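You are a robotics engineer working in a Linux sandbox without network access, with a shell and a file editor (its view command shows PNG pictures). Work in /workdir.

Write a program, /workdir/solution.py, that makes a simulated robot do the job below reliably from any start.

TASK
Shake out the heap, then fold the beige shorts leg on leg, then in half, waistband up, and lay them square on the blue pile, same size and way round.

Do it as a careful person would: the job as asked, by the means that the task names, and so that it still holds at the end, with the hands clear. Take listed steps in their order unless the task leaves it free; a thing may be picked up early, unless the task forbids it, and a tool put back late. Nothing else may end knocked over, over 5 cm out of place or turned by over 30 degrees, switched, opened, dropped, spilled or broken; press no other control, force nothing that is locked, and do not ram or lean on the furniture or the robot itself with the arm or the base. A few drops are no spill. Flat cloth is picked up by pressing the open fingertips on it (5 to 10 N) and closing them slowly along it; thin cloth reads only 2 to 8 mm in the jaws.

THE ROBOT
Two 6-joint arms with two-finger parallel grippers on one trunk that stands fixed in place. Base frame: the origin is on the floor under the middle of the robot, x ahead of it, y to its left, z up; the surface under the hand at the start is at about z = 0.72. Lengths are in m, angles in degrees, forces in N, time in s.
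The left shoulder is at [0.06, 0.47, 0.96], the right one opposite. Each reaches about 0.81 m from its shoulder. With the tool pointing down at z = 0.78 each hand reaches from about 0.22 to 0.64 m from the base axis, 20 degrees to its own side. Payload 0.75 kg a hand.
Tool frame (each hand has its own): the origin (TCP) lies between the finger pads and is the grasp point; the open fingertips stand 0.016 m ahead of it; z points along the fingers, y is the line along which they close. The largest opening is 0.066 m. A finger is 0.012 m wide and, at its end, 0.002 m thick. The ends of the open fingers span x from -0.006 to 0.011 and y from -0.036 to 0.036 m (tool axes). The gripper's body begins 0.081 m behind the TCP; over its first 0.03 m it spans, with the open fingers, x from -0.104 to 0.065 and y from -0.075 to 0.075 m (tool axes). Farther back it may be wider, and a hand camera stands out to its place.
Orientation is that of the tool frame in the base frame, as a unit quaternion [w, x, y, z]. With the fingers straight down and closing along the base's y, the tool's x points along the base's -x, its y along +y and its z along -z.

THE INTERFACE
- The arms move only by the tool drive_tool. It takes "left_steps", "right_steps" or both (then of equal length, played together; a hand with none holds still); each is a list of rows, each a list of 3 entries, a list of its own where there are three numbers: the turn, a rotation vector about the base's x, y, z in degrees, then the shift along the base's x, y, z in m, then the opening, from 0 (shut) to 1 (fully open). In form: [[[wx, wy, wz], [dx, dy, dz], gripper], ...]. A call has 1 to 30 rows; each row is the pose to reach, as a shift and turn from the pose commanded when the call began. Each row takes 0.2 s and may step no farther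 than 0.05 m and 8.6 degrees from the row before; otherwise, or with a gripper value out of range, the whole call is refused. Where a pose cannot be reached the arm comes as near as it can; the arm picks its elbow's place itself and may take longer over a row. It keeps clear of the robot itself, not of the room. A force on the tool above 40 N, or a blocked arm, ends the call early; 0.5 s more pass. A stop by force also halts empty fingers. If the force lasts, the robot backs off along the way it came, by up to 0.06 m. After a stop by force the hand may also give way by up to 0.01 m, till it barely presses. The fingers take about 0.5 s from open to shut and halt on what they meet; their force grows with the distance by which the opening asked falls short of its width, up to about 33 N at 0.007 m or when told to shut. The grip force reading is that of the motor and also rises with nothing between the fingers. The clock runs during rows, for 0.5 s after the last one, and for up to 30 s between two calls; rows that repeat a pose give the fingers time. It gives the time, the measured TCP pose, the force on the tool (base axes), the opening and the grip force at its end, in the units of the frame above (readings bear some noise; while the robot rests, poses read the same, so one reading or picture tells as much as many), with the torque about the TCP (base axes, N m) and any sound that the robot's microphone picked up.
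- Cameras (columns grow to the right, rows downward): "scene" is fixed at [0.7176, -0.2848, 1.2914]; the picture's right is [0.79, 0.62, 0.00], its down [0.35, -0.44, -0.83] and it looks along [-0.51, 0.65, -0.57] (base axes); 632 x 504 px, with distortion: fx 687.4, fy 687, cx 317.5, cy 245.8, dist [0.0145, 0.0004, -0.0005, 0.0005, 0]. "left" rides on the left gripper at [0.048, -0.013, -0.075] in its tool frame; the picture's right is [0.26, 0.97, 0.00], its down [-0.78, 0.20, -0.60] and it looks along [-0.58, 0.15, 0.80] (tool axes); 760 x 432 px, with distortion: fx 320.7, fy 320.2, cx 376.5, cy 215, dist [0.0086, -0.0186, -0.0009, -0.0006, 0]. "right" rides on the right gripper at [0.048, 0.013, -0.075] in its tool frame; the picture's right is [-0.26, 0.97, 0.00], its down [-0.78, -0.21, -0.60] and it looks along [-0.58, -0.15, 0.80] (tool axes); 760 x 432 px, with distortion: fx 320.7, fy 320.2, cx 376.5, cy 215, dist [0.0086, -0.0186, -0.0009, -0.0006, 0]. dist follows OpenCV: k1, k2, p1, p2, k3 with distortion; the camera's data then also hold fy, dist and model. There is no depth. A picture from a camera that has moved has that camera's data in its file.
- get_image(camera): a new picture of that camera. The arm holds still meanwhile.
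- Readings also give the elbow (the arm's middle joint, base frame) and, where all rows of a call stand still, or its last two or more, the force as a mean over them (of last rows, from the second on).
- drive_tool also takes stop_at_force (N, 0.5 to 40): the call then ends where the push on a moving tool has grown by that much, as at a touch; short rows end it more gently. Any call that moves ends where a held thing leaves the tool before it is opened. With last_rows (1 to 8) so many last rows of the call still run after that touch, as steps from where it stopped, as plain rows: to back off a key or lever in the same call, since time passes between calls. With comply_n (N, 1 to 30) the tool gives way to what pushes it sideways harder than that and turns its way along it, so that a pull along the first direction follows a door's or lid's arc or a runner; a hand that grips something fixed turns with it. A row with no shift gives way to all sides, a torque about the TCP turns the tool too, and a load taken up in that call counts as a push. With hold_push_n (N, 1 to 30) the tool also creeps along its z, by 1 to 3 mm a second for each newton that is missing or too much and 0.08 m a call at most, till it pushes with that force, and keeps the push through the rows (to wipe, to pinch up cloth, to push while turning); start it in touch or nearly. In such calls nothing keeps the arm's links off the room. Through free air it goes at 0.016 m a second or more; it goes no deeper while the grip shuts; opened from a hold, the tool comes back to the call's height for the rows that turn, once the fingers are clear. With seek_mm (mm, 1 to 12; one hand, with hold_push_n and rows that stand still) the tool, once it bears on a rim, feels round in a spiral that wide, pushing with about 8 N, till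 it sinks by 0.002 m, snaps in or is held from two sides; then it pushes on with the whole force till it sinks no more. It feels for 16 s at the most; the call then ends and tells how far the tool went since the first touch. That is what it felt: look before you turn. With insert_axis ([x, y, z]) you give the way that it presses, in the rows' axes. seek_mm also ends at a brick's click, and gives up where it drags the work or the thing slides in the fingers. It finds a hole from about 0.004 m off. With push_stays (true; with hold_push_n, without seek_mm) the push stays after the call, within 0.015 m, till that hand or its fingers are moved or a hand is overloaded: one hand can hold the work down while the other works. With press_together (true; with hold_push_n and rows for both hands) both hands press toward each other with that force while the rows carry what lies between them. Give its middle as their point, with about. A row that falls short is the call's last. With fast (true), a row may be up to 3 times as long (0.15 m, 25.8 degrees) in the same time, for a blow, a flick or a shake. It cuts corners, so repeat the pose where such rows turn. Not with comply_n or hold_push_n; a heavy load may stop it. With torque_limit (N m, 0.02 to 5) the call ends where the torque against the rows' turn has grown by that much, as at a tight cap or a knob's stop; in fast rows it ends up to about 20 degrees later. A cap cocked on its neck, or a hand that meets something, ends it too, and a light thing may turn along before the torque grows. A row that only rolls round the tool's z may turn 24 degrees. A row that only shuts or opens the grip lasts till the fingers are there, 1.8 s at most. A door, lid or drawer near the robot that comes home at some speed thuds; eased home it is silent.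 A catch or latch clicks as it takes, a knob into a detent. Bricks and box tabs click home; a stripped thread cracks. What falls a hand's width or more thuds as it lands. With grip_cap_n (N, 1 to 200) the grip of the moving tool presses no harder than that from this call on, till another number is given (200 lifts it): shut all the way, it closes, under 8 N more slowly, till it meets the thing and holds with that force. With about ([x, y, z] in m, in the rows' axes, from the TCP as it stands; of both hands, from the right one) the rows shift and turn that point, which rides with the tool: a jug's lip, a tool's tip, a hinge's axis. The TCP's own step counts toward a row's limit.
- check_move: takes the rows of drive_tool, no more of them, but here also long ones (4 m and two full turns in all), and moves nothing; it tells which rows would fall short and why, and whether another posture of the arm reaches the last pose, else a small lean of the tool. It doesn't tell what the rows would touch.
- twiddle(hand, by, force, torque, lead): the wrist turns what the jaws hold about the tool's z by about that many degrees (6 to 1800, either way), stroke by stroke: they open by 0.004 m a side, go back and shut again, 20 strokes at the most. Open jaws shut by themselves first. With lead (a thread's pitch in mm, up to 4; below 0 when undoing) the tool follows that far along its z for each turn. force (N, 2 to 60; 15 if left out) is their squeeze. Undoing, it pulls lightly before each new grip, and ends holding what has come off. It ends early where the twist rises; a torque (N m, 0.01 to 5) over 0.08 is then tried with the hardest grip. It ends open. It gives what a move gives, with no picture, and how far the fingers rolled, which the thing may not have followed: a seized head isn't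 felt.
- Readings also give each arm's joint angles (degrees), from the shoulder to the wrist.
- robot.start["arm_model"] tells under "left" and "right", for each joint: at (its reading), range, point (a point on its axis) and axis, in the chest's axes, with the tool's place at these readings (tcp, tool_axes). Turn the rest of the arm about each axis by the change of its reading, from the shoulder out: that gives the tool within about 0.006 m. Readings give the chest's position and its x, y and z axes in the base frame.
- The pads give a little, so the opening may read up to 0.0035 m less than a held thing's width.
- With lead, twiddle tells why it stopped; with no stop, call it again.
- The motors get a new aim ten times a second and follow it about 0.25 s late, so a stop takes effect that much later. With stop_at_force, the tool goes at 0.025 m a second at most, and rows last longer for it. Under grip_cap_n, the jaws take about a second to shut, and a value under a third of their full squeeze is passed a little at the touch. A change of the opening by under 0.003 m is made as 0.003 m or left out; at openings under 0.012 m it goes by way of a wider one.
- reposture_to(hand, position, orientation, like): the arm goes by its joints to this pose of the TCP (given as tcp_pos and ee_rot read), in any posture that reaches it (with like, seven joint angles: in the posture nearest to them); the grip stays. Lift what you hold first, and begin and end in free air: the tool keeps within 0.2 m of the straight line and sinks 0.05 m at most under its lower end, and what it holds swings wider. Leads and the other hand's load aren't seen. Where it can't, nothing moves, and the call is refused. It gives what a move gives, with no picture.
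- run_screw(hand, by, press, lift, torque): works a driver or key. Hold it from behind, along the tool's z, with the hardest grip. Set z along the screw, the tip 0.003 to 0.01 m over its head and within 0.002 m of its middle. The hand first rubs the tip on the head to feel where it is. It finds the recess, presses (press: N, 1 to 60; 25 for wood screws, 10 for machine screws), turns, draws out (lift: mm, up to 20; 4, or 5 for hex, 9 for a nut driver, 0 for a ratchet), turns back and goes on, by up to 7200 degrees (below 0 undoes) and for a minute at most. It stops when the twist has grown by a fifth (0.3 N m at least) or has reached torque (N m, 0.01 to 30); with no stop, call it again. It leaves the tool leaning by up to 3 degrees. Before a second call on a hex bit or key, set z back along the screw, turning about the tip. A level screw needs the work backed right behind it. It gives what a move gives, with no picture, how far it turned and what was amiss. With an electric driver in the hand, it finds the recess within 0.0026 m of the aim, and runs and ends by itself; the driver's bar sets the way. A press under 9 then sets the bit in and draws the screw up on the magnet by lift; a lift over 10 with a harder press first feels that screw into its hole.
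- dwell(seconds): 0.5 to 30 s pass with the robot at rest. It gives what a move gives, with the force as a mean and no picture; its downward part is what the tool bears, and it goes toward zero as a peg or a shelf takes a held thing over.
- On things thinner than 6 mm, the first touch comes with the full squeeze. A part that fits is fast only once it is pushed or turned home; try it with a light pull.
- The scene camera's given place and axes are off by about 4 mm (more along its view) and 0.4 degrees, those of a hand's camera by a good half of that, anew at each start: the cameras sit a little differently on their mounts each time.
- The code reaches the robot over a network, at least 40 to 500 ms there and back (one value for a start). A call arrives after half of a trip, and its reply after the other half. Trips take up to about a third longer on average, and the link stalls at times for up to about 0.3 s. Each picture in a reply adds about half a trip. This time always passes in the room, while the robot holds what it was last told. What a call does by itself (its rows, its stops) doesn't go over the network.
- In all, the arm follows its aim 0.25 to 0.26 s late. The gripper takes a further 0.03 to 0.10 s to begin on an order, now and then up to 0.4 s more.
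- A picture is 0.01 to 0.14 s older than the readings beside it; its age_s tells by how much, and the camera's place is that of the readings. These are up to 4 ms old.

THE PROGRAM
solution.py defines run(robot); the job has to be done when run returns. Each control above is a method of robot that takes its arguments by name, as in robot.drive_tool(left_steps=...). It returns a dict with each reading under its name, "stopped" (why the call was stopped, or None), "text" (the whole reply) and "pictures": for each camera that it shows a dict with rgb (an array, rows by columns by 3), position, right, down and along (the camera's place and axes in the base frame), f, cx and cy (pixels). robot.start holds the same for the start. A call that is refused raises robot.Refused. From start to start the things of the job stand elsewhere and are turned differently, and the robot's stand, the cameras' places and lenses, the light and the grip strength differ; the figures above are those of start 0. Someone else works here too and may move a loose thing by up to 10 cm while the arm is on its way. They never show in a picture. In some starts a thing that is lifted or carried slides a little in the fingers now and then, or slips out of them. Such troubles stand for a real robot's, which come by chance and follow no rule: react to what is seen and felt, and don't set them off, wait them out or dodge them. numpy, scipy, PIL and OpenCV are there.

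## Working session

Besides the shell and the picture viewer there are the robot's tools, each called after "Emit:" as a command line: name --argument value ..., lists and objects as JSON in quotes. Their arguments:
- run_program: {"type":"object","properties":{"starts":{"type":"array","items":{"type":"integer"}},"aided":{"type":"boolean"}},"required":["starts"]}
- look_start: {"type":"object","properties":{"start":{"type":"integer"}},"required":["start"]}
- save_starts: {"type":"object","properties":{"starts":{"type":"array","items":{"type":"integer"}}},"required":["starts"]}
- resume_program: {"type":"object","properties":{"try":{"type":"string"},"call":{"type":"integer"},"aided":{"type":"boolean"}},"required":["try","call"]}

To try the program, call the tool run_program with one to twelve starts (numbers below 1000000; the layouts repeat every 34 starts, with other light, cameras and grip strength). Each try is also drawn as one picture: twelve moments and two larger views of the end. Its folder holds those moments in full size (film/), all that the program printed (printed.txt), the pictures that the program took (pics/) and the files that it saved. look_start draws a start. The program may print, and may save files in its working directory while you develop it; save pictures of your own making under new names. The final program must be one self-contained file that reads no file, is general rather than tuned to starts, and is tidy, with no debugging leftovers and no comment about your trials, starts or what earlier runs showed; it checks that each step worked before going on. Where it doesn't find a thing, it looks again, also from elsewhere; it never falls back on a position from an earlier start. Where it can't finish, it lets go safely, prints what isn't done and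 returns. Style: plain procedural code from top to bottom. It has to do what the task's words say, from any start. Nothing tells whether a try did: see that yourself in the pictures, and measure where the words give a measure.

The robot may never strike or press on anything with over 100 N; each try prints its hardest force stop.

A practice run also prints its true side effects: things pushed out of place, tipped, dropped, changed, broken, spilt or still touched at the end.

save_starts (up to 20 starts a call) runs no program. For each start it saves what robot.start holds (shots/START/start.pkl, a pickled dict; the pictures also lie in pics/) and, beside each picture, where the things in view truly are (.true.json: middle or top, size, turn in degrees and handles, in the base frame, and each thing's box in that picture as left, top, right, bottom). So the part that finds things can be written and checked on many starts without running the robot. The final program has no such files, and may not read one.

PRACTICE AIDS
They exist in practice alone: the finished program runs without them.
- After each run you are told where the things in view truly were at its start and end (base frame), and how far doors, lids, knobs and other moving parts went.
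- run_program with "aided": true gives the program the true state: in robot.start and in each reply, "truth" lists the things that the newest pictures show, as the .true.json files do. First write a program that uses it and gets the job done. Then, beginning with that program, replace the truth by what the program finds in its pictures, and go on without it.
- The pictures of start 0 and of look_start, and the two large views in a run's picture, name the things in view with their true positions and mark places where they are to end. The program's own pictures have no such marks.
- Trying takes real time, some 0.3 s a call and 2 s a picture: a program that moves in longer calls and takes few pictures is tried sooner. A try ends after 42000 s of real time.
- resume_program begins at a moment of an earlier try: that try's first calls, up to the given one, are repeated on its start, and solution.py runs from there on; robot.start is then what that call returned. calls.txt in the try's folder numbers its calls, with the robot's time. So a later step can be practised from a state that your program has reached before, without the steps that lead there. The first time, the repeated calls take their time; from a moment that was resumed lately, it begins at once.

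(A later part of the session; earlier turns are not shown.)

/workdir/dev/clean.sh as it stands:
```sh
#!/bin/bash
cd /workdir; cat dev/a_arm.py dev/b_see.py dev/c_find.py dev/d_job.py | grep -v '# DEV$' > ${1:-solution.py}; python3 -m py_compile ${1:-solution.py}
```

```bash
cd /workdir/dev; sed -n 315,548p d_job.py
```

```text
    """Looks for the basket about where it was left; whether it was seen."""
    tag('basket')  # DEV
    guess, shape = place_of(S['basket']), box_corners(S['basket'] * [0, 0, 1, 1, 0])
    for height, swing in ((0.5, 0), (0.58, -20)):
        seen = basket_evidence(look({'right': guess[:2]}, height, (swing,), ['left']))
        place = best_fit(seen, shape, guess, guess[:2], 0.3, 60)
        note('basket', place, [TR.get('work basket', {}).get(k) for k in ('centre', 'yaw')])  # DEV
        if seen[polygon_mask(within(place, shape))].mean() > 0.45:
            mark_basket(place)
            return True
    return False


def wall_pose(place):
    """The pose in which the right hand holds the near end of the basket's right wall when the basket is at place."""
    p = at(within(place, [0.05, 0] - S['basket'][2:4] / 2), TABLE + BASKET_HEIGHT - 0.014)
    tools = [orient(place[2], lean, place[2]) for lean in sorted(range(0, 57, 2), key=lambda lean: abs(lean - 32))]
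    return p, next((tool for tool in tools if reachable('right', p, tool, 0.008)), tools[0])


def slide_basket(goal):
    """The right hand slides the basket by its wall to the place goal; whether it was then seen there."""
    for _ in range(3):
        poses = [wall_pose(place) for place in np.linspace(place_of(S['basket']), goal, 5)]
        p, tool = poses[0]
        if move({'right': [way(p + 0.1 * UP, tool, 1, 0.11, by_joints=True), way(p + 0.05 * UP), way(p, rows=2)]}, tries=1):
            move({'right': [way(grip=0, rows=4)]}, hold=1, grip_cap_n=WALL_GRIP)
        if holds(['right']):
            move({'right': [way(*pose, step=0.03) for pose in poses[1:]]})
            mark_basket(goal)
        p, tool = S['right'][:2]
        move({'right': [way(grip=0.7, rows=3), way(p + 0.06 * (UP - tool.apply(UP)), rows=3)]}, grip_cap_n=200)
        if not see_basket():
            return False
        if np.linalg.norm(S['basket'][:2] - goal[:2]) < 0.025 and abs(S['basket'][4] - goal[2]) < 12:
            return True
    return False


def far_corner():
    """The place in the table's far right corner where the basket is out of the way."""
    table = S['fit']['table']
    return np.r_[within(place_of(table), ((table - S['basket'])[2:4] / 2 - 0.012) * [1, -1]), table[4]]


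# ---------------------------------------------------------------- shaking out

def see_heap(attempt):
    """Where the cloth lies and where the table is bare: from close by at a marked corner or the heap, else by both hands."""
    if attempt < 3:
        near = S['tip'][0] - 0.05 * S['tip'][1] if S['tip'] else S['middle']
        return find_cloth(look({'left': near}, 0.42 + 0.04 * attempt, (0, SWING), ['right']))
    views = look({h: S['middle'] + [0.01, 0.16 * SIDE[h]] for h in HANDS}, 0.52 + 0.02 * attempt)
    move({h: [rest_way(h)] for h in HANDS})
    return find_cloth(views)


def likely_corners(cloth, bare):
    """The corners of the cloth, the likeliest ends of the waistband first: one at the mark, then the sharpest."""
    corners = sorted(find_corners(cloth, bare), key=roundness)
    if not S['tip']:
        return corners
    marked = [c for c in corners if np.linalg.norm(c['point'] - S['tip'][0]) < 0.06 and sum(c['edges']) @ S['tip'][1] < 0]
    return marked + find_tip(cloth, *S['tip']) + corners


def draw_out(h, corner):
    """Lays a corner that was pinched together with other cloth down farther out, and marks it."""
    outward = -unit(sum(corner['edges']))
    S['tip'] = corner['point'] + 0.03 * outward, outward
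    set_back([h], 0.03 * outward)


def take_first_corner():
    """The left hand pinches an end of the waistband; the right one fetches it if it is out of reach."""
    for attempt in range(5):
        tag('heap')  # DEV
        cloth, bare = see_heap(attempt)
        if cloth is None:
            continue
        S['middle'], corners = cells_of(cloth).mean(0), likely_corners(cloth, bare)
        dev_corner(corners, (2, 3))  # DEV
        choices = ((h, corner, corner_bite(h, corner, facing, 0.016)) for corner in corners[:4]
                   for h, facing in (('left', 180), ('right', 0), ('right', 180)))
        h, corner, bite = next((choice for choice in choices if choice[2][2] is not None), (None,) * 3)
        if not (bite and pinch({h: bite}, cloth, 0.72, 0)):
            S['tip'] = S['tip'] if attempt < 2 else None
        elif h == 'right':
            put_down()
        elif attempt >= 2 or holds([h], most=ONE_CORNER[h]):
            return True
        else:
            draw_out(h, corner)
    return False


def far_corners(cloth, bare, goal, small_too):
    """The corners near goal that may end the waistband whose other end the left hand holds, the likeliest first."""
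    held = fingertip('left')
    return [corner for size in (7, 4)[:1 + small_too] for corner in sorted(find_corners(cloth, bare, size), key=roundness)
            if 0.25 < np.linalg.norm(at(corner['point'], TABLE) - held) < 0.345
            and max(edge @ unit(held[:2] - corner['point']) for edge in corner['edges']) > 0.3
            and np.linalg.norm(corner['point'] - goal) < 0.13 and roundness(corner) < 8]


def pinch_far_corner(goal, stage):
    """The right hand looks for the waistband's far end near goal and pinches it, once more if it reads too thick."""
    aim, height = ((0.02, -0.11), 0.43) if stage else ((-0.01, -0.075), 0.4)
    S['tip'] = None
    for attempt in range(3):
        tag('fan%d' % stage)  # DEV
        cloth, bare = find_cloth(look({'right': goal + aim}, height))
        corners = [] if cloth is None else likely_corners(cloth, bare) if S['tip'] else far_corners(cloth, bare, goal, stage > 1)
        if corners: note('FOUND'); dev_corner(corners[:1], (2, 3), None, fingertip('left'))  # DEV
        if not (corners and pinch({'right': corner_bite('right', corners[0], 0, 0.018, best_lean=28)}, cloth, 0.72)):
            break
        if attempt == 2 or holds(['right'], most=ONE_CORNER['right']):
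            break
        draw_out('right', corners[0])
    S['tip'] = None
    return holds(['right'])


def take_second_corner():
    """Shakes the shorts from the left hand, lays them out in a curve and peels them back to pinch the waistband's far end."""
    goal = np.array([max(0.33, S['near'] + 0.14), min(0.05, box_corners(S['fit']['board'])[:, 1].min() - 0.24)])
    shear, over_pile = np.array([[1, (0.05 - goal[1]) / 0.55], [0, 1]]), PILE_HEIGHT * (goal[1] < 0.05)
    here, twist = S['left'][0], -inverse('left', *S['left'][:2])[0][5]
    S['tip'], S['middle'] = None, goal + [0.1, 0.08] @ shear
    top = dangle(goal + [0.055, 0.05] @ shear, 1.41 + over_pile, 0.08)
    move({'left': [dangle(here[:2], here[2] + 0.1, 0.05, twist, 0), top], 'right': [way(), rest_way('right')]})
    if not shake(['left'], 2):
        return False
    move({'left': [dangle(goal + offset @ shear, z + share * over_pile, step) for offset, z, share, step in FAN_TRACK]})
    for stage, offset in enumerate(PEELING):
        move({'left': [dangle(goal + offset @ shear, 0.875, 0.04)]})
        if not holds(['left']):
            break
        if pinch_far_corner(goal, stage):
            S['facing'] = {'left': 90, 'right': 90}
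            return holds(HANDS)
    return False


def lay_flat(unroll):
    """Flings the shorts out and lets go; the right hand may first draw them on to unroll. Gives the waistband's ends."""
    lane = free_lane()
    S['middle'] = within(lane, (0.1, 0))
    if not fling(lane):
        return None
    ends = np.array([fingertip(h)[:2] + [-0.03, INSET * SIDE[h]] for h in HANDS])
    if not unroll:
        release(HANDS, BACK)
        return ends
    drag = 0.05 * towards(lane[2] - 90)
    release(['left'], BACK)
    move({'right': [way(S['right'][0] + at(drag, 0.006), rows=4)]})
    release(['right'], BACK)
    return ends + 0.7 * drag


def coverage(bare, left, right):
    """The share of the table that is covered, of what open shorts would cover behind a waistband with these ends."""
    shape = [(0.0, 0.18), (0.2, 0.24), (0.4, 0.24), (0.4, -0.24), (0.2, -0.24), (0.0, -0.18)]
    return 1 - bare[polygon_mask(within(np.r_[(left + right) / 2, heading(left - right) - 90], shape))].mean()


def shake_out():
    """From the heap to shorts that lie open with their waistband towards the robot; gives them and their centre line."""
    if not (take_first_corner() and any(take_second_corner() for _ in range(2) if holds(['left']))):
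        return None
    ends = lay_flat(True)
    for attempt, (least_cover, least_width) in enumerate(((1.0, 1.0), (0.9, 0.368), (0.89, 0.362), (0.87, 0.355))):
        if ends is None:
            break
        tag('flat')  # DEV
        cloth, bare = find_cloth(look({h: S['middle'] + [0.01, 0.16 * SIDE[h]] for h in HANDS}, 0.58))
        if cloth is None:
            break
        left, right = ends = waist_ends(cloth, *ends)
        width, across, down = np.linalg.norm(left - right), unit(left - right), towards(heading(left - right) - 90)
        waist, covered = edge_point(cloth, (left + right) / 2, -down), coverage(bare, left, right)
        length = (edge_point(cloth, waist + (RISE + LEG) * down, down, 0.07) - waist) @ down
        note('flat', left, right, float(width), float(covered)); truth('flat'); note('centre', waist, float(length))  # DEV
        S['tip'] = left, unit(across - down)
        if length > 0.42 and covered > least_cover and least_width < width < 0.395:
            return cloth, waist, down, length
        if attempt == 3 or covered < 0.8 or width > 0.4 or attempt and length < 0.42:
            break
        bites = {h: edge_bite(h, end - SIDE[h] * across * INSET, -down, [heading(-SIDE[h] * across)]) for h, end in zip(HANDS, ends)}
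        if pinch(bites, cloth):
            ends = lay_flat(attempt and width < 0.362)
    return None


# ---------------------------------------------------------------- folding

def free_table(overlap):
    """How far each cell lies from the table's edge, the basket and the board, whose rim may be overlapped."""
    return depth_in(box_mask(S['fit']['table']) & ~S['clutter'] & ~box_mask(S['fit']['board'], -overlap))


def clearance(room, place, corners):
    """The least room along the outline with these corners at a place."""
    return sample(room, within(place, np.linspace(corners, np.roll(corners, 1, 0), 6))).min()


def doubled_place():
    """Where the doubled shorts are to lie: as near as there is room to where both hands reach their fold line best."""
    room = free_table(0.04)

    def cost(place):
        return (((place - HANDIEST) / [0.03, 0.04, 6]) ** 2).sum() + 3 * np.exp(-clearance(room, place, DOUBLED * [1, 1.1]) / 0.02)

    return min((np.array([x, y, turn]) for x in np.arange(0.56, 0.63, 0.01) for y in np.arange(-0.04, 0.2, 0.01)
                for turn in range(85, 110, 3)), key=cost)


def folded_place():
    """Where the corner between both folds is to lie so that the shorts trail from there square onto the pile."""
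    room, goal, final = free_table(0.01), box_corners(S['pile'])[1], S['pile'][4]

    def cost(place):
        length = np.linalg.norm(goal - place[:2])
        steer = 0.19 * (final - place[2]) / length
        astray = wrap(heading(goal - place[:2]) - (final + place[2]) / 2 - 123 - steer)
        far_left, far_right, near_right = within(place, [(0.335, -0.02), (0.335, -0.25), (0, -0.25)])
        margins = np.r_[clearance(room, place, [(0, 0), (0.34, 0), (0.34, -0.2), (0.26, -0.31), (0, -0.3)]),
                        near_right[0] - NEAREST, 0.77 - distance('left', far_left), 0.77 - distance('right', far_right)]
        return np.exp(-margins / 0.02).sum() + (steer / 25) ** 2 + (astray / 12) ** 2 + length

    return min((np.array([x, y, turn]) for x in np.arange(0.28, 0.52, 0.015) for y in np.arange(0.04, 0.46, 0.015)
                for turn in range(-45, 11, 5)), key=cost)
```

```bash
cd /workdir/dev; cat a_arm.py
```

```text
import re

import cv2
import numpy as np
from scipy.optimize import least_squares
from scipy.spatial.transform import Rotation as Rot

HANDS = ('left', 'right')
SIDE = {'left': 1, 'right': -1}
OTHER = {'left': 'right', 'right': 'left'}
SHOULDER = {h: np.array([0.06, 0.47 * SIDE[h], 0.96]) for h in HANDS}
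UPPER_ARM, FOREARM, HAND, ELBOW_OFFSET = 0.3059, 0.30, 0.20, 11.3
TIP_DEPTH, GRIP_DEPTH, HALF_OPENING = 0.016, 0.012, 0.033
GRIPPER = [(x, side * y, z) for side in (1, -1) for x, y, z in
           ((0, 0.01, 0.015), (0, 0.04, -0.03), (0, 0.08, -0.07), (-0.105, 0.04, -0.07), (0.075, 0.04, -0.07))]
DOWN = Rot.from_quat([0, 1, 0, 0])
TABLE = 0.72
BOARD_THICKNESS, PILE_HEIGHT, BASKET_HEIGHT = 0.008, 0.04, 0.09
UP, BACK = np.array([0.0, 0.0, 1.0]), np.array([-0.9, 0.0])
CELL, MAP_ORIGIN, MAP_SHAPE = 0.002, np.array([0.08, -0.7]), (880, 480)
GREEN, TAN, BLUE, GREY_BLUE, HIDDEN = 1, 2, 3, 4, 5
OPEN_FINGERS = (((0, 135), (280, 113), (280, 150), (135, 432), (0, 432)),
                ((473, 195), (488, 167), (700, 275), (760, 290), (760, 432), (524, 432)))
SHUT_FINGERS = (((700, 432), (696, 305), (540, 246), (481, 212), (380, 146), (253, 190), (177, 172), (115, 250), (105, 432)),)
SURVEY_POSES = ((0.35, 0.4, 1.12, 15, -80), (0.32, 0.22, 1.15, 5, 0), (0.35, 0.42, 1.12, 15, 80),
                (0.42, 0.48, 1.15, 30, 165), (0.42, 0.15, 1.13, 38, 165))
SWING, STAND, NEAREST, FARTHEST = 40, 0.155, 0.255, 0.695
PUSH, SQUEEZE, WALL_GRIP = 9, 14, 20
BITE, SWEEP, MARGIN, HEM = 0.04, 0.025, 0.019, 0.035
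ONE_CORNER, WHOLE_BAND, BOTH_HEMS, BULKY = {'left': 0.0042, 'right': 0.0052}, 0.0036, 0.003, 0.01
BOTH_LEGS = {'left': (0.0046, BULKY), 'right': (0.0052, 0.0083)}
INSET, SKID, SLACK, WIDEST_GAP = 0.018, 0.005, 0.02, 0.036
WAIST_SPAN, LIFT = 0.365, 0.045
RISE, LEG, SLANT, ROLL, LEVER = 0.278, 0.2, 0.017, 0.008, 0.19
HEAVIEST, DRIFT, JERK, SPRING_BACK = np.array([-0.028, 0]), -9, -4, np.array([0.007, 0.012, 2])
DOUBLED = np.array([(-0.275, 0.004), (-0.1, -0.003), (0.08, 0), (0.197, 0.012), (0.215, 0.275), (0.08, 0.277), (0, 0.268),
                    (-0.12, 0.242), (-0.26, 0.196)])
HANDIEST = np.array([0.575, 0.105, 103])
PULLS = ((0.19, 0.132), (0.17, 0.165), (0.16, 0.2), (0.16, 0.24))
LEG_TRACK = ((-0.355, 0.34, 0.06), (-0.35, 0.29, 0.025), (-0.235, 0.195, 0.075), (-0.14, 0.085, 0.075), (-0.07, 0.05, 0.04),
             (0, 0.028, 0.04))
HALF_TRACK = ((0.335, 0.325, 0.06), (0.325, 0.275, 0.025), (0.275, 0.215, 0.045), (0.18, 0.116, 0.05), (0.14, 0.075, 0.06),
              (0.07, 0.05, 0.04), (0, 0.028, 0.04))
CORNER_TRACK = ((0.2, 0.6), (0.31, 0.42), (0.3, 0.27), (0.15, 0.1), (0.04, 0.035), (0, 0.02))
FAN_TRACK = (((-0.033, 0.295), 1.37, 1.5, 0.1), ((-0.043, 0.32), 1.26, 1, 0.08), ((0.06, 0.04), 1.09, 0, 0.07),
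             ((0.1, -0.072), 1.02, 0, 0.06), ((0.2, -0.077), 0.95, 0, 0.05), ((0.275, -0.07), 0.875, 0, 0.04))
PEELING = ((0.285, 0.03), (0.25, 0.16), (0.16, 0.26), (0.09, 0.305), (0.02, 0.335), (-0.04, 0.38))
NEAT, UNTIDY, CRUMPLED, PATIENCE = 0.025, np.array([0.034, 0.055]), 0.06, 1200

S = {}


# ---------------------------------------------------------------- geometry

def wrap(angle):
    return (angle + 180) % 360 - 180


def heading(v):
    return np.degrees(np.arctan2(v[1], v[0]))


def towards(angle):
    return np.array([np.cos(np.radians(angle)), np.sin(np.radians(angle))])


def unit(v):
    return np.asarray(v, float) / (np.linalg.norm(v, axis=-1, keepdims=True) + 1e-12)


def at(xy, z):
    return np.array([xy[0], xy[1], z], float)


def within(place, points):
    """Points given along and to the left of a place (x, y, heading), in the base frame."""
    return place[:2] + np.asarray(points) @ np.array([towards(place[2]), towards(place[2] + 90)])


def seen_from(place, points):
    """Points of the base frame, along and to the left of a place."""
    return (np.asarray(points) - place[:2]) @ np.array([towards(place[2]), towards(place[2] + 90)]).T


def turn_z(angle):
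    return Rot.from_euler('z', angle, degrees=True)


def orient(yaw, lean=0, lean_to=0):
    """Tool pointing down, its -x along yaw, then tipped so that it points towards lean_to."""
    return Rot.from_rotvec(np.radians(lean) * at(towards(lean_to - 90), 0)) * turn_z(yaw) * DOWN


def azimuth(h, p):
    return heading(np.asarray(p)[:2] - SHOULDER[h][:2])


def distance(h, p):
    return np.linalg.norm(np.asarray(p)[:2] - SHOULDER[h][:2])


def radial(h, p, lean=0, twist=0):
    """Tool leaning outward in the plane of the arm."""
    return orient(azimuth(h, p) + twist, lean, azimuth(h, p))


def forward(h, q):
    """Tool position and rotation matrix from pan, lift, elbow, roll, pitch and twist."""
    upper, fore, wrist = Rot.from_euler('ZYZ', [[q[0], q[1] + ELBOW_OFFSET, 0], [q[0], q[1] + q[2], 0], q[3:]],
                                        degrees=True).as_matrix()
    tool = fore @ wrist
    return SHOULDER[h] + upper[:, 2] * UPPER_ARM + fore[:, 2] * FOREARM + tool[:, 2] * HAND, tool


def inverse(h, p, tool):
    """The joint angles of a pose, and the wrist's place as seen from the shoulder."""
    wrist = np.asarray(p) - HAND * tool.apply(UP) - SHOULDER[h]
    d = np.clip(np.linalg.norm(wrist), 0.1, 0.6)
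    bend = 180 - np.degrees(np.arccos((UPPER_ARM ** 2 + FOREARM ** 2 - d * d) / (2 * UPPER_ARM * FOREARM)))
    lift = np.degrees(np.arctan2(np.hypot(*wrist[:2]), wrist[2])
                      - np.arccos((UPPER_ARM ** 2 + d * d - FOREARM ** 2) / (2 * UPPER_ARM * d)))
    fore = Rot.from_euler('ZY', [heading(wrist), lift + bend], degrees=True)
    roll, pitch, twist = (fore.inv() * tool).as_euler('ZYZ', degrees=True)
    if abs(roll) > 100:
        roll, pitch, twist = wrap(roll + 180), -pitch, wrap(twist + 180)
    return np.array([heading(wrist), lift - ELBOW_OFFSET, bend + ELBOW_OFFSET, roll, pitch, twist]), wrist


def reachable(h, p, tool, spare=0.0):
    """Whether the arm takes this pose with some room left in every joint."""
    q, wrist = inverse(h, p, tool)
    _, lift, _, roll, pitch, twist = q - S['fit'][h][6:]
    out = np.hypot(*wrist[:2]) + spare
    return (0.13 < np.hypot(out, wrist[2]) < 0.592 and out > 0.08 and lift < 68
            and abs(roll) < 85 and 12 < pitch < 120 and abs(twist) < 168)


def reach_pose(h, tip, yaw, least_lean=0, swing=0):
    """Pose with the fingertips at tip and the least lean; tip gives way, upward or inward, if no lean reaches it."""
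    tip = np.array(tip, float)
    twist = np.clip(yaw - azimuth(h, tip), -160, 160)
    if tip[0] < NEAREST and tip[2] < 0.85 and least_lean == 0:
        tool = orient(azimuth(h, tip) + twist, min(45, (NEAREST - tip[0]) / 0.0013), 180)
        return tip - GRIP_DEPTH * tool.apply(UP), tool
    for _ in range(70):
        most_lean = max(least_lean, int(np.interp(tip[2], (0.755, 0.85), (48, 90))))
        for lean in [*range(least_lean, most_lean + 1, 3), *range(least_lean - 3, -1, -3)]:
            tool = orient(azimuth(h, tip) + twist, lean, azimuth(h, tip) + swing)
            p = tip - GRIP_DEPTH * tool.apply(UP)
            if reachable(h, p, tool, 0.012):
                return p, tool
        outward = towards(azimuth(h, tip)) * np.sign(distance(h, tip) - 0.4)
        tip += 0.008 * (UP if tip[2] < 0.8 and distance(h, tip) > 0.4 else at(-outward, 0))
    return p, tool


def with_errors(h, p, tool, sign):
    """A pose as read turned into the true one (sign 1), or the other way round (sign -1)."""
    q = inverse(h, p, tool)[0]
    before, after = forward(h, q), forward(h, q + sign * S['fit'][h][6:])
    return [p + after[0] - before[0], Rot.from_matrix(after[1] @ before[1].T) * tool]


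# ---------------------------------------------------------------- moving

def reading(h):
    w, x, y, z = S['reply'][h + '_ee_rot']
    return [np.array(S['reply'][h + '_tcp_pos']), Rot.from_quat([x, y, z, w])]


def measured(h):
    return with_errors(h, *reading(h), 1)


def fingertip(h):
    p, tool = measured(h)
    return p + GRIP_DEPTH * tool.apply(UP)


def between(h, a, b, s, by_joints):
    """Pose part way from a to b, either by the joints or straight with the tool turning along with the arm."""
    grip = a[2] + (b[2] - a[2]) * s
    if by_joints:
        ends = [inverse(h, *e[:2])[0] for e in (a, b)]
        p, axes = forward(h, ends[0] + (ends[1] - ends[0]) * s)
        return [p, Rot.from_matrix(axes), grip]
    ends = [(turn_z(-azimuth(h, e[0])) * e[1] * DOWN.inv()).as_euler('YXZ') for e in (a, b)]
    p = a[0] + (b[0] - a[0]) * s
    return [p, turn_z(azimuth(h, p)) * Rot.from_euler('YXZ', ends[0] + (ends[1] - ends[0]) * s) * DOWN, grip]


def row_sizes(paths):
    return np.array([(np.linalg.norm(a[0] - b[0]), np.degrees((a[1] * b[1].inv()).magnitude()))
                     for rows in paths for a, b in zip(rows, rows[1:])])


def way(p=None, tool=None, grip=None, step=0.048, rows=1, by_joints=False):
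    """A waypoint; what is left out stays as it is. step is the longest row, rows their least number."""
    return {'pose': [None if p is None else np.array(p, float), tool, grip], 'step': step, 'rows': rows,
            'by_joints': by_joints}


def plan(ways):
    """The poses to send for these waypoints, row by row, and the row at which each waypoint is reached."""
    path, arrivals = {h: [S['sent'][h][:2] + S[h][2:]] for h in ways}, []
    for points in zip(*ways.values()):
        goal, least = {}, 1
        for h, w in zip(ways, points):
            w['pose'] = pose = [old if new is None else new for old, new in zip(S[h], w['pose'])]
            least = max(least, w['rows'], int(np.ceil(np.linalg.norm(pose[0] - S[h][0]) / w['step'] - 1e-6)))
            S[h], goal[h] = list(pose), with_errors(h, *pose[:2], -1) + pose[2:]
        for count in range(least, least + 60):
            shares = np.arange(count + 1) / count
            if not arrivals and any(w['by_joints'] for w in points):
                shares = np.r_[0, np.linspace(0.35 / count, 1, count + 1)]
            part = {h: [between(h, path[h][-1], goal[h], s, w['by_joints'] or count > least + 20) for s in shares]
                    for h, w in zip(ways, points)}
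            if (row_sizes(part.values()) < [0.14, 24]).all():
                break
        for h in ways:
            path[h] += part[h][1:]
        arrivals.append(len(path[h]) - 1)
    return path, arrivals


def has_arrived(h, pose):
    p, tool = reading(h)
    return np.linalg.norm(p - pose[0]) < 0.022 and (tool * pose[1].inv()).magnitude() < np.radians(8)


def move(ways, hold=0, tries=3, **options):
    """Drives each hand through its waypoints, all in step; after a stop it goes on more slowly. False if it fell short."""
    path, arrivals = plan(ways)
    path = {h: rows + rows[-1:] * hold for h, rows in path.items()}
    fast = {'fast': True} if (row_sizes(path.values()) > [0.0498, 8.5]).any() else {}
    for first in range(0, arrivals[-1] + hold, 30):
        steps = {h + '_steps': [[np.degrees((r[1] * rows[first][1].inv()).as_rotvec()).round(4).tolist(),
                                 (r[0] - rows[first][0]).round(6).tolist(), float(np.clip(r[2], 0, 1))]
                                for r in rows[first + 1:first + 31]] for h, rows in path.items()}
        try:
            reply = S['reply'] = S['robot'].drive_tool(**steps, **fast, **options)
        except S['robot'].Refused:
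            import traceback; note('REFUSED', traceback.format_exc()[-200:])  # DEV
            for h, rows in path.items():
                S[h], S['sent'][h] = measured(h) + rows[first][2:], rows[first]
            return False
        short = ' '.join(str(reply[key]) for key in reply if 'reach' in key)
        if reply['stopped'] or short and not all(has_arrived(h, rows[:first + 31][-1]) for h, rows in path.items()):
            note('STOPPED', reply['stopped'], short, arrivals)  # DEV
            row = first + int((re.findall(r'row (\d+)', reply['stopped'] or short) + [1])[0])
            for h in ways:
                S[h], S['sent'][h] = measured(h) + path[h][row][2:], reading(h)
            done = int(np.searchsorted(arrivals[:-1], row)) + bool(short)
            if tries == 1 or done == len(arrivals):
                return False
            rest = {h: [dict(w, step=min(w['step'], 0.04)) for w in points[done:]] for h, points in ways.items()}
            return move(rest, hold, tries - 1, **options)
    S['sent'].update({h: rows[-1] for h, rows in path.items()})
    return True
```

```bash
cd /workdir/dev; ./clean.sh; cat mkstate.py; echo ------; cat e39b.py; echo ------; cat var.sh; echo -----; cat devlib.py; echo -----; cat e35.py
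```

```text
"""mkstate.py RUN starts : prints the call of the pile picture and stores the state for resuming there"""
from t_cl import *
import base64
f='/workdir/tmp/states.pkl'; ST=pickle.load(open(f,'rb')) if os.path.exists(f) else {}
run=int(sys.argv[1])
for s in map(int,sys.argv[2].split(',')):
    F=prepare(run,s); pv=pile_view(F); n=F.index(pv['file'])-2
    C=[l.split() for l in open(f'/workdir/runs/{run:03d}_start{s}/calls.txt')]; c=[l for l in C if l[3]=='get_image'][n-1]
    st={k:S[k] for k in('fit','pile','shape','basket')}; st['basket']=S['basket'].copy(); t=S['fit']['table']
    st['basket'][[0,1,4]]=np.r_[within(place_of(t),((t-S['basket'])[2:4]/2-0.012)*[1,-1]),t[4]]
    st['near']=np.sort(box_corners(t)[:,0])[:2].mean(); st['id']=s; ST[float(c[1])]=st; print(s,'call',c[0],c[1])
pickle.dump(ST,open(f,'wb'))
open('states.py','w').write('import base64\nSTATES=pickle.loads(base64.b64decode(%r))\n'%base64.b64encode(pickle.dumps(ST)))
------
P=dict(push=9,depth=0.005,rows=5,unload=0.006,upto=0.15,twice=0,above=0.012); P.update(VAR); PUSH=P['push']
def press(touch):
    for h in touch: S['sent'][h] = reading(h)
    push = {'hold': 7, 'tries': 1, 'hold_push_n': PUSH, 'insert_axis': [0, 0, -1]}
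    if not move({h: [way(touch[h] + P['above'] * UP, rows=2)] for h in touch}, **push):
        move({h: [way(rows=3)] for h in touch}, **push)
    report('press', touch)
    for h in touch:
        S[h][0] = at(S[h][0], measured(h)[0][2] - P['depth'])
        S['sent'][h] = with_errors(h, *S[h][:2], -1) if 'keep' not in P else with_errors(h, at(S[h][0],measured(h)[0][2]-.005),S[h][1], -1)
import inspect
def offsets(tag_):
    t=snap('scene',tag_)
    if t:
        c=np.array(t['own_corners']); c0=D.setdefault('c0',c); m=(c-c0)[:,1]*1000
        print('OFF',tag_,'H',((c[1]-c[0])*1000).round(),'W',((c[3]-c[2])*1000).round(),'gather H0,H1,W2,W3',m.round(),[round(S['reply'][h+'_width']*1000,1) for h in HANDS])
def note(*a):
    _note(*a)
    if a[0] in('press','shut','STOPPED') and a[1]!='left': print(*[np.round(x,3).tolist() if isinstance(x,(np.ndarray,float)) else x for x in a])
def pinch(bites, cloth=None, opening=1.0, trust=1.0, level=TABLE):
    touch = {h: touch_point(start - SKID * towards(azimuth(h, start)), tool, level) for h, (start, _, tool) in bites.items()}
    ways = {}
    for h, (_, _, tool) in bites.items():
        back = -tool.apply(UP) if cloth is not None and tool.apply([1, 0, 0])[2] < 0 else UP
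        above = way(touch[h] + 0.09 * back + 0.08 * UP, tool, 1, 0.11, by_joints=True)
        ways[h] = [above if turn == h else way() for turn in bites] + [way(touch[h] + 0.09 * back)]
    move(ways)
    for h in bites if cloth is not None else ():
        touch[h][:2] += trust * cloth_shift(picture(h), cloth, bites[h][0])
    move({h: [way(touch[h] + 0.055 * UP, grip=opening), way(touch[h] + 0.025 * UP)] for h in bites})
    gather(bites,touch)
    return True
def gather(bites,touch):
    press(touch)
    meet = {h: S[h][0] + at(end - start, 0) for h, (start, end, _) in bites.items()}
    if P.get('deeper'):
        meet={h:meet[h]-P['deeper']*UP for h in meet}; move({h:[way(S[h][0]-P['deeper']*UP,rows=2)] for h in bites},hold=1); report('press',bites)
    move({h: [way(meet[h], grip=P['upto'], rows=P['rows']), way(meet[h] + P['unload'] * UP, grip=0)] for h in bites}, hold=1, grip_cap_n=200)
    report('shut', bites)
    up={h:meet[h]+P.get('deeper',0)*UP for h in meet}
    move({h: [way(up[h] + 0.012 * UP, grip=0), way(rows=2), way(up[h] + 0.05 * UP, rows=2)] for h in bites}, grip_cap_n=SQUEEZE)
    report('lift', bites)
def pinch_layers(bites,cloth,widths): return pinch(bites,cloth)
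def report(tag_,hands=HANDS):
    _report(tag_,hands)
    if tag_ in('lift','hung'): offsets(tag_)
def run(robot):
    resume(robot); offsets('start')
    if take_fold_line(doubled_place()):
        if P.get('full'): see_folded(lay_in_half()); offsets('folded')
        else: move({h:[way(S[h][0]+0.12*UP)] for h in HANDS}); offsets('up'); snap('right','up')
------
#!/bin/bash
cd /workdir/dev; (cat states.py e36b.py; echo "VAR=dict($1)"; cat e39b.py) > e39.py; ./build.sh e39
-----
import time,pickle,warnings
warnings.filterwarnings('ignore')
T0=time.time(); TR={}; LOG=[]; D={'tag':'survey'}
def note(*a):
    with open('log.txt','a') as f: print('[%d|%.1f]'%(time.time()-T0,S['reply']['time_s']),*[np.round(x,3).tolist() if isinstance(x,(np.ndarray,float)) else x for x in a],file=f)
def report(tag,hands=HANDS):
    r=S['reply']
    for h in hands:
        m=measured(h); note(tag,h,m[0],'err',np.round((m[0]-S[h][0])*1000).astype(int),'r',np.round(np.degrees((S[h][1].inv()*m[1]).as_rotvec()),1),'Fz',r[h+'_force'][2],'w',r[h+'_width']*1000,'g',r[h+'_grasp_force'])
def absorb(r):
    for t in r.get('truth',[]) or []:
        if t['name'].startswith('folded') and t['centre'][2]<0.745: continue
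        TR[t['name']]=t
def truth(tag=''):
    t=TR.get('beige shorts')
    if t: note('  TRUTH',tag,t['own_corners'],'neck',t['neck'],'top',t['top_z'],'open',t['lies_open'],{k:v for k,v in t.items() if k not in('name','box','own_corners','neck','centre','top_z','lies_open','corners')} or '',t['corners'] if tag in('folded','end') else '')
    return t
def tag(t): D['tag']=t
def record(h,r,tag=None):
    absorb(r)
    LOG.append(dict(h=h,tag=tag or D['tag'],truth=dict(TR),t=S['reply']['time_s'],reply={k:v for k,v in S['reply'].items() if k not in('pictures','text','truth')}))
    pickle.dump(LOG,open('log.pkl','wb'))
    pickle.dump({k:v for k,v in S.items() if k in('fit','near','shape','basket','pile','middle','hints')},open('state.pkl','wb'))
def snap(h,tag):
    r=S['robot'].get_image(camera=h); record(h,r,tag); return truth(tag) if any(t['name']=='beige shorts' for t in r.get('truth') or []) else None
def dev_start():
    robot=S['robot']
    for h in HANDS+('scene',): record(h,robot.start,'start')
    D['v']=v=int(abs(robot.start['left_tcp_pos'][0])*1e4); globals().update(variant(v)); note('start',v,variant(v))
def dev_corner(corners,idx,every=None,held=None):
    t=TR.get('beige shorts')
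    def miss(c): return min(np.linalg.norm(c['point']-t['own_corners'][i][:2]) for i in idx) if t else 0
    truth(D['tag'])
    for c in (corners if every is None else every)[:6]: note('   corner','*' if miss(c)<.033 else ' ',c['point'],*(('tip',) if 'angle' not in c else (round(c['angle']),'round',round(roundness(c),1))),'span',0. if held is None else float(np.linalg.norm(at(c['point'],TABLE)-held)))
    if corners and miss(corners[0])>0.033: note('VISION WRONG',corners[0]['point'])
    return [c for c in corners if miss(c)<=0.033]
def dev_corners(): return TR['beige shorts']['own_corners']+[TR['beige shorts']['neck']] if 'beige shorts' in TR else np.zeros((4,3))
def dev_hang(): pass
def dev_bites(*a): note('bites',[(b[0].round(3).tolist(),None if b[2] is None else (round(heading(b[2].apply([-1,0,0]))),round(np.degrees(np.arccos(-.99999*b[2].apply(UP)[2]))))) for b in a])
def dev_astray(a,attempt): return a
def dev_take(c,m,s): return c
-----
DEV_END=900
def variant(v): return {}
class DevStop(Exception): pass
_record=record
def record(*a):
    _record(*a)
    if S['reply']['time_s']>DEV_END+60*(D['tag'] in('basket','carry','end','final')) and not globals().get('MOCK'): raise DevStop
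_so=shake_out
def shake_out():
    D['restarts']=D.get('restarts',-1)+1; note('PASS',D['restarts'])
    return _so()
_pl=pinch_layers
def pinch_layers(bites,cloth,widths):
    r=_pl(bites,cloth,widths); note('layers',r,[round(S['reply'][h+'_width']*1000,1) for h in bites]); return r
_fs=fold_and_stack
def fold_and_stack():
    r=_fs(); note('RESULT',r); return r
_run=run
def run(robot):
    try: _run(robot)
    except DevStop: print('dev stop')
```

```bash
cd /workdir; ls runs/035_start410 | head -30; ls runs/035_start410/pics | tr '\n' ' ' | cut -c1-1500; echo; sed -n 70,100p runs/035_start410/calls.txt | cut -c1-200
```

```text
calls.txt
film
film.png
pics
printed.txt
solution.py
000_left.json 000_left.png 000_right.json 000_right.png 000_scene.json 000_scene.png 002_left.json 002_left.png 003_right.json 003_right.png 005_left.json 005_left.png 006_right.json 006_right.png 009_left.json 009_left.png 010_right.json 010_right.png 012_left.json 012_left.png 013_right.json 013_right.png 015_left.json 015_left.png 016_right.json 016_right.png 024_right.json 024_right.png 027_left.json 027_left.png 029_left.json 029_left.png 031_left.json 031_left.png 044_right.json 044_right.png 047_right.json 047_right.png 064_left.json 064_left.png 065_right.json 065_right.png 068_left.json 068_left.png 069_right.json 069_right.png 083_left.json 083_left.png 084_right.json 084_right.png 087_right.json 087_right.png 095_left.json 095_left.png 099_left.json 099_left.png 113_left.json 113_left.png 115_left.json 115_left.png 116_right.json 116_right.png 119_left.json 119_left.png 120_right.json 120_right.png 156_right.json 156_right.png 160_right.json 160_right.png 162_right.json 162_right.png 164_right.json 164_right.png 166_right.json 166_right.png 168_right.json 168_right.png 170_right.json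 170_right.png 173_right.json 173_right.png 177_left.json 177_left.png 179_left.json 179_left.png 181_right.json 181_right.png 188_right.json 188_right.png 

70 116.3 s get_image
71 117.3 s drive_tool
72 119.7 s drive_tool
73 122.7 s drive_tool
74 124.2 s drive_tool
75 126.2 s drive_tool
76 127.7 s drive_tool
77 127.8 s get_image
78 128.8 s drive_tool
79 130.0 s drive_tool
80 130.1 s get_image
81 133.1 s drive_tool
82 134.1 s drive_tool
83 136.4 s drive_tool
84 139.8 s drive_tool
85 141.4 s drive_tool
86 144.9 s drive_tool
87 147.4 s drive_tool
88 151.0 s drive_tool
89 153.5 s drive_tool
90 156.9 s drive_tool
91 157.0 s get_image
92 160.6 s drive_tool
93 160.6 s get_image
94 160.7 s get_image
95 165.9 s drive_tool
96 166.0 s get_image
97 166.1 s get_image
98 167.4 s drive_tool
99 169.8 s drive_tool
100 172.9 s drive_tool
```

```bash
cd /workdir/dev; cat e36b.py; echo ----; cat t_cl.py | head -60; echo ----; cat t_db.py; echo; sed -n 76,104p ../runs/035_start418/calls.txt | tr '\n' ';'
```

```text
def variant(v): return {}
def resume(robot):
    t=min(STATES,key=lambda t:abs(t-robot.start['time_s'])); S.update(STATES[t]); S.update(robot=robot,reply=robot.start,tip=None,facing={},middle=np.array([.45,.05]))
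    S['clutter']=box_mask(S['basket'],0.008); S['sent']={h:reading(h) for h in HANDS}
    for h in HANDS: S[h]=measured(h)+[1.0]
    for h in HANDS:
        S['reply']=robot.reposture_to(hand=h,position=robot.start[h+'_tcp_pos'],orientation=robot.start[h+'_ee_rot'],like=robot.start[h+'_joint angles'])
_note=note
def note(*a):
    _note(*a)
    if a[0] in('bites','press','shut','lift','shake','hung','STOPPED','OFF','misfit','folded'): print(*[np.round(x,3).tolist() if isinstance(x,(np.ndarray,float)) else x for x in a])
def offsets(tag_):
    t=snap('scene',tag_)
    if t: c=np.array(t['own_corners']); note('OFF',tag_,'H',((c[1]-c[0])*1000).round(),'W',((c[3]-c[2])*1000).round())
_report=report
def report(tag_,hands=HANDS):
    _report(tag_,hands)
    if tag_ in('shut','lift','hung'): offsets(tag_)
def run(robot):
    resume(robot); offsets('start')
    fold_half(doubled_place()); offsets('folded')
----
"""t_cl.py RUN starts cols w : end states of clean runs, from the program's own pictures"""
from t_base import *
import glob
def tool_of(h,pic):
    A=np.array([pic['right'],pic['down'],pic['along']]); sg=SIDE[h]
    B=np.array([[.26*sg,.97,0],[-.78,.205*sg,-.6],[-.58,.15*sg,.8]]); R=Rot.align_vectors(A,B)[0]
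    return np.array(pic['position'])-R.apply([.048,-.013*sg,-.075]),R
def CV(f,width=.066):
    h=f.split('_')[-1][:-4]; pic=load(f)
    if h in HANDS:
        q=inverse(h,*tool_of(h,pic))[0]; sg=-SIDE[h]; q=q*[sg,1,1,sg,1,sg]; S['reply']={h+'_width':width,h+'_joint angles':np.r_[q[:2],0,q[2:]]}
    v=make_view(h,pic); v['file']=f; return v
def files(run,s): return sorted(glob.glob(f'/workdir/runs/{run:03d}_start{s}/pics/*.png'))
def prepare(run,s):
    F=files(run,s); c=f'/workdir/tmp/cl_{run}_{s}.pkl'
    if os.path.exists(c): S.update(pickle.load(open(c,'rb'))); return F
    W=[CV(f) for f in F[:13]]
    S['fit']={'scene':np.zeros(6),'left':np.zeros(12),'right':np.zeros(12)}; S['fit']['table']=guess_table(W); calibrate(W,(0.15,0.08,0.04))
    S['fit']['board']=guess_board(W,fit_box(find_pile(W))); calibrate(W,(0.04,0.02)); p=find_pile(W); S['pile']=fit_box(p); S['shape']=seen_from(place_of(S['pile']),outline(p)); S['basket']=find_basket(W)
    pickle.dump({k:S[k] for k in('fit','pile','shape','basket')},open(c,'wb')); return F
def pile_view(F):
    for f in [f for f in F[13:] if 'left' in f][::-1]:
        v=settle(CV(f)); k=top_view(v,.755)
        if (k[box_mask(S['pile'],-.02)]==BLUE).mean()>.85 and v['place'][2]>1.2 and np.linalg.norm(v['place'][:2]-S['pile'][:2])<.25: return v
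def measure(run,s):
    F=prepare(run,s); pv=pile_view(F); E=[settle(CV(f)) for f in [f for f in F if 'left' in f][-2:]]
    pile=find_pile([pv]) if pv is not None else None
    if pile is not None: S['pile']=fit_box(pile); S['shape']=seen_from(place_of(S['pile']),outline(pile))
    P=place_of(S['pile']); m=blobs(morph((cloth_evidence(E,.772)>0)&box_mask(S['pile'],.08),cv2.MORPH_OPEN,.004))
    im=rgbmap(E,.772); poly(im,within(P,S['shape']),(255,0,0)); txt='no cloth'
    if m:
        q=seen_from(P,outline(m[0])); o=np.r_[S['shape'].min(0)-q.min(0),q.max(0)-S['shape'].max(0)]*1000; poly(im,outline(m[0]),(255,255,0))
        inside=polygon_mask(within(P,S['shape']))
        txt='near %+.0f right %+.0f far %+.0f left %+.0f | size %+.0f %+.0f | out %.0f short %.0f'%(*o,o[0]+o[2],o[1]+o[3],-1000*depth_in(inside)[m[0]].min(),-1000*depth_in(m[0])[inside].min())
    c=np.array(cp(P[:2]),float); M=cv2.getRotationMatrix2D(tuple(c),P[2],1); M[:,2]+=240-c
    return txt,np.ascontiguousarray(cv2.warpAffine(im,M,(480,480)).transpose(1,0,2)[::-1,::-1,::-1]),pv
if __name__=='__main__':
    run=int(sys.argv[1]); ims=[]
    starts=sorted(int(d.split('start')[1]) for d in glob.glob(f'/workdir/runs/{run:03d}_start*')) if sys.argv[2]=='all' else map(int,sys.argv[2].split(','))
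    for s in starts:
        txt,im,pv=measure(run,s); print(s,txt,'' if pv is not None else '(no pile view)'); ims.append(lab(im,str(s)))
    mont(ims,'/workdir/tmp/a.png',int(sys.argv[3]),int(sys.argv[4]))
----
import re,glob,numpy as np,sys
for run in map(int,sys.argv[1].split(',')):
  for d in sorted(glob.glob(f'/workdir/runs/{run:03d}_start*')):
    T=open(d+'/log.txt').read()
    for m in re.finditer(r'doubled (\[.*?\]) (\[\[.*?\]\]) true (\[\[.*?\]\])',T):
        q=np.array(eval(m[3]))*1000; pre=T[:m.start()]; 
        w=re.findall(r'hung (?:left|right).* w (\S+)',pre)[-2:]; fl=re.findall(r'\] flat .* (\S+) (\S+)\n',pre)[-1]; ins=re.findall(r'inseams (.*)',pre)[-1]; sp=re.findall(r'span (\S+) (\S+)\n',pre)[-1]; pl=re.findall(r'place (.*)',pre)[-1]
        print(run,d.split('start')[1].rjust(3),'Hlow-Hup %4d %4d  Wlow-Wup %4d %4d'%(*(q[1]-q[0]),*(q[2]-q[3])),'Hup',q[0].round(),'flat',*fl,'span',*sp,pl.replace(' ',''),'h',ins.split('] ')[1].split()[0]); break

76 152.2 s drive_tool;77 152.6 s get_image;78 156.2 s drive_tool;79 157.5 s drive_tool;80 160.2 s drive_tool;81 164.0 s drive_tool;82 165.8 s drive_tool;83 167.3 s drive_tool;84 170.3 s drive_tool;85 171.6 s drive_tool;86 174.8 s drive_tool;87 175.2 s get_image;88 178.8 s drive_tool;89 180.1 s drive_tool;90 182.8 s drive_tool;91 186.0 s drive_tool;92 187.9 s drive_tool;93 191.5 s drive_tool;94 194.2 s drive_tool;95 198.6 s drive_tool;96 201.7 s drive_tool;97 205.3 s drive_tool;98 205.7 s get_image;99 209.7 s drive_tool;100 210.1 s get_image;101 210.6 s get_image;102 216.4 s drive_tool;103 216.8 s get_image;104 217.3 s get_image;
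```

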